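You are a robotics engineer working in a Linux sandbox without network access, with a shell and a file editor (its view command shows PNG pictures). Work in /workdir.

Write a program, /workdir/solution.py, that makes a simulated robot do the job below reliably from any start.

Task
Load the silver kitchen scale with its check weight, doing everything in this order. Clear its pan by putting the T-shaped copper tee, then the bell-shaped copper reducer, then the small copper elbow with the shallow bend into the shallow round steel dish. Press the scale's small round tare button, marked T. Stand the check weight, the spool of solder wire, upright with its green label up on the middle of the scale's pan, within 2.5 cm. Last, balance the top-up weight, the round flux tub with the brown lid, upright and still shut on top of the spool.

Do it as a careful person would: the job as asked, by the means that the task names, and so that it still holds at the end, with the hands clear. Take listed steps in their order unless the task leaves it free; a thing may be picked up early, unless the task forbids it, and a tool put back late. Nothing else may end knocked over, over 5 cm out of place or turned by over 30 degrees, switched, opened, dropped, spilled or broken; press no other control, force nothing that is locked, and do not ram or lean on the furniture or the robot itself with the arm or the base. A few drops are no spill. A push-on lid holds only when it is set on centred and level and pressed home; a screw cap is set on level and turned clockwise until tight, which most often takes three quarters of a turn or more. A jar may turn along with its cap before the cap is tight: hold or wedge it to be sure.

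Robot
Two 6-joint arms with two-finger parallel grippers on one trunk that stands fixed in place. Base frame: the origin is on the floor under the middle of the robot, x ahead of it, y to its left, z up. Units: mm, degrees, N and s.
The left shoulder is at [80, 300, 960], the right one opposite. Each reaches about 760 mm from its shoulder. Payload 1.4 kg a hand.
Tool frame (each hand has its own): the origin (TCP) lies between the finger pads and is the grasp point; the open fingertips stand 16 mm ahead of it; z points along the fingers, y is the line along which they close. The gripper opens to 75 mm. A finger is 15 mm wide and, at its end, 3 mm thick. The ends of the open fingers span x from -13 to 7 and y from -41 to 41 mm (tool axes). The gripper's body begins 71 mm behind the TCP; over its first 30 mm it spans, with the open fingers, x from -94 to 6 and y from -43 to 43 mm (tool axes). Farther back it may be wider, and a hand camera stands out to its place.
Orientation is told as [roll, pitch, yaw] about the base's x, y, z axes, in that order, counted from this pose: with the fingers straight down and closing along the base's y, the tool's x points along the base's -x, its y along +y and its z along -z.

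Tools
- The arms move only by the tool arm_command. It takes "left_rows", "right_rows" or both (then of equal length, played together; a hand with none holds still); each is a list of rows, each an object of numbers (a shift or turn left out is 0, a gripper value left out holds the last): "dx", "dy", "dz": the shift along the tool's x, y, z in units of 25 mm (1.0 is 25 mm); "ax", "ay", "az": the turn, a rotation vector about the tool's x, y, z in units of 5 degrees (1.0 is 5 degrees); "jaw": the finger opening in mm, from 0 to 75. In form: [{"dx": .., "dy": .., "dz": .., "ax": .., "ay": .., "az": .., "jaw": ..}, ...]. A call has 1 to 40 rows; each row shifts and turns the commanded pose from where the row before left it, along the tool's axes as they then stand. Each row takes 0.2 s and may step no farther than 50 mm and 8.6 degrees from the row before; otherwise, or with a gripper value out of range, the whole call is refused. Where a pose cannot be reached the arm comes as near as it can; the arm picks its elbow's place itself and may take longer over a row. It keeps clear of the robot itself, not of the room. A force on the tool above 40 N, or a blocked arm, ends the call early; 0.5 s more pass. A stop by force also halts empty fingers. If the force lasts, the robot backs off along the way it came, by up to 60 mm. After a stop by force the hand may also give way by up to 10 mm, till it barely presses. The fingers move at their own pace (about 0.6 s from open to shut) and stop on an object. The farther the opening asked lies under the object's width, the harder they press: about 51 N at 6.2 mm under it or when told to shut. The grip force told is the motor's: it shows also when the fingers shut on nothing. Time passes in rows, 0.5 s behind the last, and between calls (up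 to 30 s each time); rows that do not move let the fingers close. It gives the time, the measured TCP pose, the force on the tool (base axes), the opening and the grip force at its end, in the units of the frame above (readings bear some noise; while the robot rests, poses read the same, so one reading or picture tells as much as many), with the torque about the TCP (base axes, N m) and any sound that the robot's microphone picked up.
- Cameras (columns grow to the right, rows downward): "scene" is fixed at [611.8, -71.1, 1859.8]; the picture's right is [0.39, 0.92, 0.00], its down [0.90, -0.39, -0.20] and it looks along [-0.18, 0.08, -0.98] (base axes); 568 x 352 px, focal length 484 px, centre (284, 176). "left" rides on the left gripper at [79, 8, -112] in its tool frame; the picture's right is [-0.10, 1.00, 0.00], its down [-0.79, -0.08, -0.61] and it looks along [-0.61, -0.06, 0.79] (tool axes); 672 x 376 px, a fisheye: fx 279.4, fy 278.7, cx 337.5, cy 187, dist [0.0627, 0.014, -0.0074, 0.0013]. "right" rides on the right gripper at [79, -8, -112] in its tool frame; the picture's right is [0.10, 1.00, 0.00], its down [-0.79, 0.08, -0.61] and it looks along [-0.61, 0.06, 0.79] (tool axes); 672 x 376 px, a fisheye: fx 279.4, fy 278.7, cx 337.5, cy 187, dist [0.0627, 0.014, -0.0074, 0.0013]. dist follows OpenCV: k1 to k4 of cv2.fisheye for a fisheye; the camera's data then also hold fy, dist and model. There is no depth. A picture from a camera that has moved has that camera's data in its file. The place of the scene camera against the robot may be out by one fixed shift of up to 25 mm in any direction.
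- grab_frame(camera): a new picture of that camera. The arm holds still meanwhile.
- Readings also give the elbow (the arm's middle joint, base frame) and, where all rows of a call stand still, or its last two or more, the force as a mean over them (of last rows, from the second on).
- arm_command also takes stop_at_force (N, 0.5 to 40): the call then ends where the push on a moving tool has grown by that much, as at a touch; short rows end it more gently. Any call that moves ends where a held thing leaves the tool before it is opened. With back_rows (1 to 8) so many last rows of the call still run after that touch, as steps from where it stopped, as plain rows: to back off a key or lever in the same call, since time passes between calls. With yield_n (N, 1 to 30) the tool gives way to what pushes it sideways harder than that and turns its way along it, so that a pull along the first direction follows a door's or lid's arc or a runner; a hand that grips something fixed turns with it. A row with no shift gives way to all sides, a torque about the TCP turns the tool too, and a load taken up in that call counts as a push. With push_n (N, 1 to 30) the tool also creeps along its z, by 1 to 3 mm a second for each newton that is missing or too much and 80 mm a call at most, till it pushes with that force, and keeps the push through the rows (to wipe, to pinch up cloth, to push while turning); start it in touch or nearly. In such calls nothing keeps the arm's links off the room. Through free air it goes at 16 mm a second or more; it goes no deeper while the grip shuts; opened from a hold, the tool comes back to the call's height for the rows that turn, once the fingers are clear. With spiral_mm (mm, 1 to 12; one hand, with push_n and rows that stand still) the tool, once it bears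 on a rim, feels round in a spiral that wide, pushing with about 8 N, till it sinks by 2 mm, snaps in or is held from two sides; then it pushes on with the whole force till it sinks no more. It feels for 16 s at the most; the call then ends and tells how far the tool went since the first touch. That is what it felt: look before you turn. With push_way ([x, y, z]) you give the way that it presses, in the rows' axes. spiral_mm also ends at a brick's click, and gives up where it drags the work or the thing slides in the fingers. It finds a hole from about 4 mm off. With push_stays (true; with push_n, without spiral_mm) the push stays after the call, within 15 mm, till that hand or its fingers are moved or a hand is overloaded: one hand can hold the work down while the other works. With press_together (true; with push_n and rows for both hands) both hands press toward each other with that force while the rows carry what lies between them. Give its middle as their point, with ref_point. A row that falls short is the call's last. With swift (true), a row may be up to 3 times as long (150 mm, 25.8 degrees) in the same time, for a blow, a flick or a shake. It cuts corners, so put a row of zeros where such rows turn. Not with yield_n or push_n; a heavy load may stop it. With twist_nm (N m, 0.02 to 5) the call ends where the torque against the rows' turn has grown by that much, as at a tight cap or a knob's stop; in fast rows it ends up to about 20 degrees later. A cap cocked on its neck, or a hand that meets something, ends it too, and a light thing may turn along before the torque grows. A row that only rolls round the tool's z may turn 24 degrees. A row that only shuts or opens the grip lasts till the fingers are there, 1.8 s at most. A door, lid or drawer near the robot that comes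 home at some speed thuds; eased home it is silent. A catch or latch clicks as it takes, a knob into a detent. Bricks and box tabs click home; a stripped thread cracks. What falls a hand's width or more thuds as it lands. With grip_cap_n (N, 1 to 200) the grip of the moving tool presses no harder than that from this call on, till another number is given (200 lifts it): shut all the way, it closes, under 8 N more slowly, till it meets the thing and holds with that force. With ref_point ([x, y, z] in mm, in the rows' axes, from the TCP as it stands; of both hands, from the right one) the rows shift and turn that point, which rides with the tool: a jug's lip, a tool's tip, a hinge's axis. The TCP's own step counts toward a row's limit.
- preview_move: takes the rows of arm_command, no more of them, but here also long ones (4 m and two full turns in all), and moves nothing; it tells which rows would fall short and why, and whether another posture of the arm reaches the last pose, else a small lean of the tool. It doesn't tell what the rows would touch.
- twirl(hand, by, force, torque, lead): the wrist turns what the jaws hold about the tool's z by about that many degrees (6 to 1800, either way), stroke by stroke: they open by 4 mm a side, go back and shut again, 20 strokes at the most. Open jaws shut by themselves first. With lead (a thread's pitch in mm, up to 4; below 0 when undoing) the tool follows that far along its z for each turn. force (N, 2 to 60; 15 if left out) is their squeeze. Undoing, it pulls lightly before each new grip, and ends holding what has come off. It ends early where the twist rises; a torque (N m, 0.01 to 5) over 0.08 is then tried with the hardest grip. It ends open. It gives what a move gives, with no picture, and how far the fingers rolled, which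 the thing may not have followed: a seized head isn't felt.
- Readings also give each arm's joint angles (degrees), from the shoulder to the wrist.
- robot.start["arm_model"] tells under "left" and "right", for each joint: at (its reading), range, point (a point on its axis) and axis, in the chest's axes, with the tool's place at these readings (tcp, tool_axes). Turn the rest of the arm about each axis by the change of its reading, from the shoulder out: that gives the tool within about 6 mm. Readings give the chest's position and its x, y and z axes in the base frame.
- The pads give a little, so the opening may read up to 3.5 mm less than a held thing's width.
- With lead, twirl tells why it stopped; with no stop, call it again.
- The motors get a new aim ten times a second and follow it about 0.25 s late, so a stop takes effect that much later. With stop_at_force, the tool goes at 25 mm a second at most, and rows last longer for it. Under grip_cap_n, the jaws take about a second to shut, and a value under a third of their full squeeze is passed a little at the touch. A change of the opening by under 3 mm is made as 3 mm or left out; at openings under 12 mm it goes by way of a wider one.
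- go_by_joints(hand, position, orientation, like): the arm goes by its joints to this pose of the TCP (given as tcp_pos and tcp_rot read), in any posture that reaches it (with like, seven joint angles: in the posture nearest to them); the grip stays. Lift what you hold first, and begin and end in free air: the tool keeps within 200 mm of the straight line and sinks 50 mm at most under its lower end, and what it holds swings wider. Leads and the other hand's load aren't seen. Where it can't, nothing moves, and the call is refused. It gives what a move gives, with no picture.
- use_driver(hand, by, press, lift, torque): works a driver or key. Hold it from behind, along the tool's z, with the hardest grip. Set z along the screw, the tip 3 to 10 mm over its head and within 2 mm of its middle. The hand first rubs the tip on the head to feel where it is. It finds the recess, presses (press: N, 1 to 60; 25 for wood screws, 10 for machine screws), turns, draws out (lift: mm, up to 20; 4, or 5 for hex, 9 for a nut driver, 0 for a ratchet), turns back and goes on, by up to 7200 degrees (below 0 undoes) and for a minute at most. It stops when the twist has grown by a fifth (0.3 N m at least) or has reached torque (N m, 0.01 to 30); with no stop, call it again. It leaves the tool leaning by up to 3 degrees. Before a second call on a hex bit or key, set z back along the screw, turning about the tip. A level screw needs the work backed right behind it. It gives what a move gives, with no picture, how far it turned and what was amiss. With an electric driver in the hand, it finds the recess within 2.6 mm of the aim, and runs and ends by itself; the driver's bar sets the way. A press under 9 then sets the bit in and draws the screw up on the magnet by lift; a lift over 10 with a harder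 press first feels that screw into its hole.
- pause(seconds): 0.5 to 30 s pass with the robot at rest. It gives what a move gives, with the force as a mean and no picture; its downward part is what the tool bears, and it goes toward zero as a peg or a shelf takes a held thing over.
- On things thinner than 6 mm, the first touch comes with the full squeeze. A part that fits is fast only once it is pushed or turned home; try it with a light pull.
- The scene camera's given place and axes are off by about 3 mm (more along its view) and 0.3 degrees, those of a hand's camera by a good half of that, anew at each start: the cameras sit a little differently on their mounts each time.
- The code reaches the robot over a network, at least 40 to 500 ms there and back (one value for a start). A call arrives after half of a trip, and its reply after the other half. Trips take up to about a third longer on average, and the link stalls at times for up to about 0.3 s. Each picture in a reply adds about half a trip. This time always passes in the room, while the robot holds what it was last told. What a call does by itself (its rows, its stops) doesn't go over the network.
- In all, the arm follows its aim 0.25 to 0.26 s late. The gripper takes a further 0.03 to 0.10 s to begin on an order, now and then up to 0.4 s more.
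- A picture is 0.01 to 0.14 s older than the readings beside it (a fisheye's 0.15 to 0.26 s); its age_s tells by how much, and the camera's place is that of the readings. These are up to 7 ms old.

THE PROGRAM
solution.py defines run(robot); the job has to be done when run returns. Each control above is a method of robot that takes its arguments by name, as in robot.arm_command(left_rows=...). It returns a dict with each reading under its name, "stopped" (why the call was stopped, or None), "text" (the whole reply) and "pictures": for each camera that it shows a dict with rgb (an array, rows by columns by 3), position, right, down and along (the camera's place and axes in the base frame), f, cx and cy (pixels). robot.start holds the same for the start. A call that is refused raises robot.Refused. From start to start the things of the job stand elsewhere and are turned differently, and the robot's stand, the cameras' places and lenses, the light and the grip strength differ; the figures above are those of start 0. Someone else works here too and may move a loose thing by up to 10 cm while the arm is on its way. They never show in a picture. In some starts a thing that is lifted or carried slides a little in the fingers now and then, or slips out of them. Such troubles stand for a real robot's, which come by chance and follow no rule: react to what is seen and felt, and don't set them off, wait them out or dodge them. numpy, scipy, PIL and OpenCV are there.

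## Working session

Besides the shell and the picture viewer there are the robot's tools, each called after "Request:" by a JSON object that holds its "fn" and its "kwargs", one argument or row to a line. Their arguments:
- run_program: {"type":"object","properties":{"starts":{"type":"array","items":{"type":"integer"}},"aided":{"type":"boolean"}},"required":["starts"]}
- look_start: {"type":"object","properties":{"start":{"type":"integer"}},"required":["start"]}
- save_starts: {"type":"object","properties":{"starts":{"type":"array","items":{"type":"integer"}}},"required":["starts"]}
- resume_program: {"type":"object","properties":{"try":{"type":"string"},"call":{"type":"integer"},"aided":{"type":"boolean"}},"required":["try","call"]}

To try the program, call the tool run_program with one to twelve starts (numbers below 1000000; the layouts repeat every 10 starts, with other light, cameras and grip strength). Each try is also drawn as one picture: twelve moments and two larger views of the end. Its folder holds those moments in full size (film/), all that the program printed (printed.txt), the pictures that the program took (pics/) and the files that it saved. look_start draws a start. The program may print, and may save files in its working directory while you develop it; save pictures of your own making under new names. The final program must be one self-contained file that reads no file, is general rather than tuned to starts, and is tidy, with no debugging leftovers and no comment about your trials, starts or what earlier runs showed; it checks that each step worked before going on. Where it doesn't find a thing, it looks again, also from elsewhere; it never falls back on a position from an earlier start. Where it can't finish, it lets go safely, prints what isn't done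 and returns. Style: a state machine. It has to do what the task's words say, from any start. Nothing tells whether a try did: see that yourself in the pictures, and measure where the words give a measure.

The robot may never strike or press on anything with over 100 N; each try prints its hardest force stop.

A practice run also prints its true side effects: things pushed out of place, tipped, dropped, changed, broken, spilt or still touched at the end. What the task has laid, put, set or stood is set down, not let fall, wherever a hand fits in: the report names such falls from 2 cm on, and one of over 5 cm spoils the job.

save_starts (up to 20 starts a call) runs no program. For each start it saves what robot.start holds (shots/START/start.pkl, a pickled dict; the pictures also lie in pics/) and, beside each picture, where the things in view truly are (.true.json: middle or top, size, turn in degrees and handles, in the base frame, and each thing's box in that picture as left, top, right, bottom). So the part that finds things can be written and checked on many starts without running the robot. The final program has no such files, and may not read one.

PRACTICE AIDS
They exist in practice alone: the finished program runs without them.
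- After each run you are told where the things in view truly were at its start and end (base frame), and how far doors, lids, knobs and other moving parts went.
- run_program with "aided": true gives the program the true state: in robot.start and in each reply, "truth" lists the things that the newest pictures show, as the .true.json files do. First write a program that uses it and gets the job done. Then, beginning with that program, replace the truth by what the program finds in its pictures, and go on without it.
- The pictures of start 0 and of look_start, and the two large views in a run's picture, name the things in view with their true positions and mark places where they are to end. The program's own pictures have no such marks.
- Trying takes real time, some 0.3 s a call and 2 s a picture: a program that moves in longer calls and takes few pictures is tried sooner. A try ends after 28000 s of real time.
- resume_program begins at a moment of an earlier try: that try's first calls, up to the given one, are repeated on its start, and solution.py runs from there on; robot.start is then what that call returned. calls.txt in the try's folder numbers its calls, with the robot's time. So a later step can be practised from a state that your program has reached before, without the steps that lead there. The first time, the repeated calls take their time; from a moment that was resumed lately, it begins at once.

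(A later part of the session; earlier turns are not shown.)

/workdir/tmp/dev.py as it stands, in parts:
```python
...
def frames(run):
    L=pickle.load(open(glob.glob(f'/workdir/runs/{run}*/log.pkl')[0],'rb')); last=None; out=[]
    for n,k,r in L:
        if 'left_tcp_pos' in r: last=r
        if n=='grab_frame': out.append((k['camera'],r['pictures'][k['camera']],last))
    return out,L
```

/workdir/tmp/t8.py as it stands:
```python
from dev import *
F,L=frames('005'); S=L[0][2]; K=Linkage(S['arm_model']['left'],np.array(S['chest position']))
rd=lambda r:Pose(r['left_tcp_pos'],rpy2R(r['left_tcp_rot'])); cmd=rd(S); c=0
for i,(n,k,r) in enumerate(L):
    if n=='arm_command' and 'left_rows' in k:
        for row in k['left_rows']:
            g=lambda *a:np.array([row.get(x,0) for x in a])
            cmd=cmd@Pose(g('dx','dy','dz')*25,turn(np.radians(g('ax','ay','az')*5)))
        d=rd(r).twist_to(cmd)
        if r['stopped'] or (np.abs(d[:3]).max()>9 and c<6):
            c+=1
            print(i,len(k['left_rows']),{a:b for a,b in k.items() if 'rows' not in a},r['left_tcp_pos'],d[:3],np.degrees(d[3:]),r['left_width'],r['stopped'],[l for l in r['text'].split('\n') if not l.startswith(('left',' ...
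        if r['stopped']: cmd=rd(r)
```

```bash
cd /workdir/tmp; sed -i 's/np.abs(d\[:3\]).max()>9 and c<6/np.abs(d[:3]).max()>16 and c<5/' t8.py; python3 t8.py | cut -c1-420; python3 - <<'E'
from dev import *
F,L=frames('005')
print([(i,n) for i,(n,k,r) in enumerate(L) if n not in('arm_command','grab_frame')], len(L))
for i,(n,k,r) in enumerate(L):
    if n=='arm_command' and 76<=i<=100: print(i,len(k['left_rows']),np.array(r['left_tcp_pos']),r['left_width'],np.array(r['left_ft_force']),np.sum([[row.get(x,0)*25 for x in('dx','dy','dz')] for row in k['left_rows']],0))
E
```

```text
88 3 {} [277.8, 245.3, 933.0] [-21.7   8.3  20.2] [-0.8 -2.3 -0.4] 73.9 None []
89 3 {} [279.0, 246.0, 936.6] [-21.7   8.9  18.7] [-0.9 -2.4 -0.3] 73.9 None []
90 3 {} [278.7, 246.1, 937.0] [-24.6   8.9  10.8] [-0.7 -1.1 -0.6] 73.9 None []
91 3 {} [278.7, 246.2, 937.0] [-24.9   9.1   9.8] [-0.5 -1.  -0.8] 73.9 None []
93 4 {} [289.5, 243.6, 926.1] [-21.3   7.3  15.6] [-1.1 -2.1 -0.3] 73.9 None []
[(0, 'start')] 137
76 3 [331.2 231.3 927.1] 73.9 [-0.5 -0.4  1. ] [ 2.8 -0.1 -0.1]
77 3 [331.1 231.7 927.1] 73.9 [0.9 0.  1.5] [4.1 0.9 0.2]
79 7 [331.1 231.7 927.1] 73.9 [ 1.7 -0.5  2.3] [0 0 0]
81 6 [318.2 234.1 936.2] 73.9 [ 0.7 -0.5 -3.8] [-24.8  -1.1 -19.1]
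83 7 [329.8 230.8 927.4] 73.9 [ 1.5 -0.9  2.7] [11.  -0.3 19.7]
84 4 [329.9 230.8 927.4] 73.9 [-0.1 -0.5  2.1] [0 0 0]
85 10 [286.4 243.8 926.7] 73.9 [ 2.9 -2.  -0.1] [ 25.4   3.8 -35.1]
87 9 [277.7 245.3 932.9] 73.9 [ 0.1 -1.4 -4. ] [  6.5   0.2 -29.9]
88 3 [277.8 245.3 933. ] 73.9 [ 0.4 -2.4 -4.3] [ -0.9   0.8 -11.2]
89 3 [279.  246.  936.6] 73.9 [ 1.2  0.5 -2.5] [-2.1  1.5 -0.9]
90 3 [278.7 246.1 937. ] 73.9 [1.5 0.6 0.3] [ 7.7 -0.5  2.9]
91 3 [278.7 246.2 937. ] 73.9 [ 1.3 -0.1 -0.1] [0.9 0.1 0.4]
93 4 [289.5 243.6 926.1] 73.9 [ 1.   0.5 -2. ] [-6.7 -0.4 14.4]
94 3 [289.6 244.7 926.2] 73.9 [-0.4 -0.1 -2.7] [0.4 1.  0.1]
95 3 [289.4 243.2 926.3] 73.9 [-0.7  1.1 -2.7] [-0.  -1.9  0. ]
96 3 [289.7 243.8 926.5] 73.9 [-0.8 -1.8 -3.7] [-0.   1.2 -0. ]
97 3 [290.7 244.8 926.6] 73.9 [-2.   1.2 -1.6] [1.  0.9 0.3]
98 7 [303.5 239.7 927.4] 74.9 [-0.8  1.  -2.7] [-17.1  -0.8   8.4]
99 3 [302.  240.2 924.7] 74.9 [-0.3  0.4  2.2] [13.2  1.2  3.7]
100 3 [299.9 241.2 920.6] 74.9 [-2.7  0.7  0.2] [3.  0.5 0.9]
```

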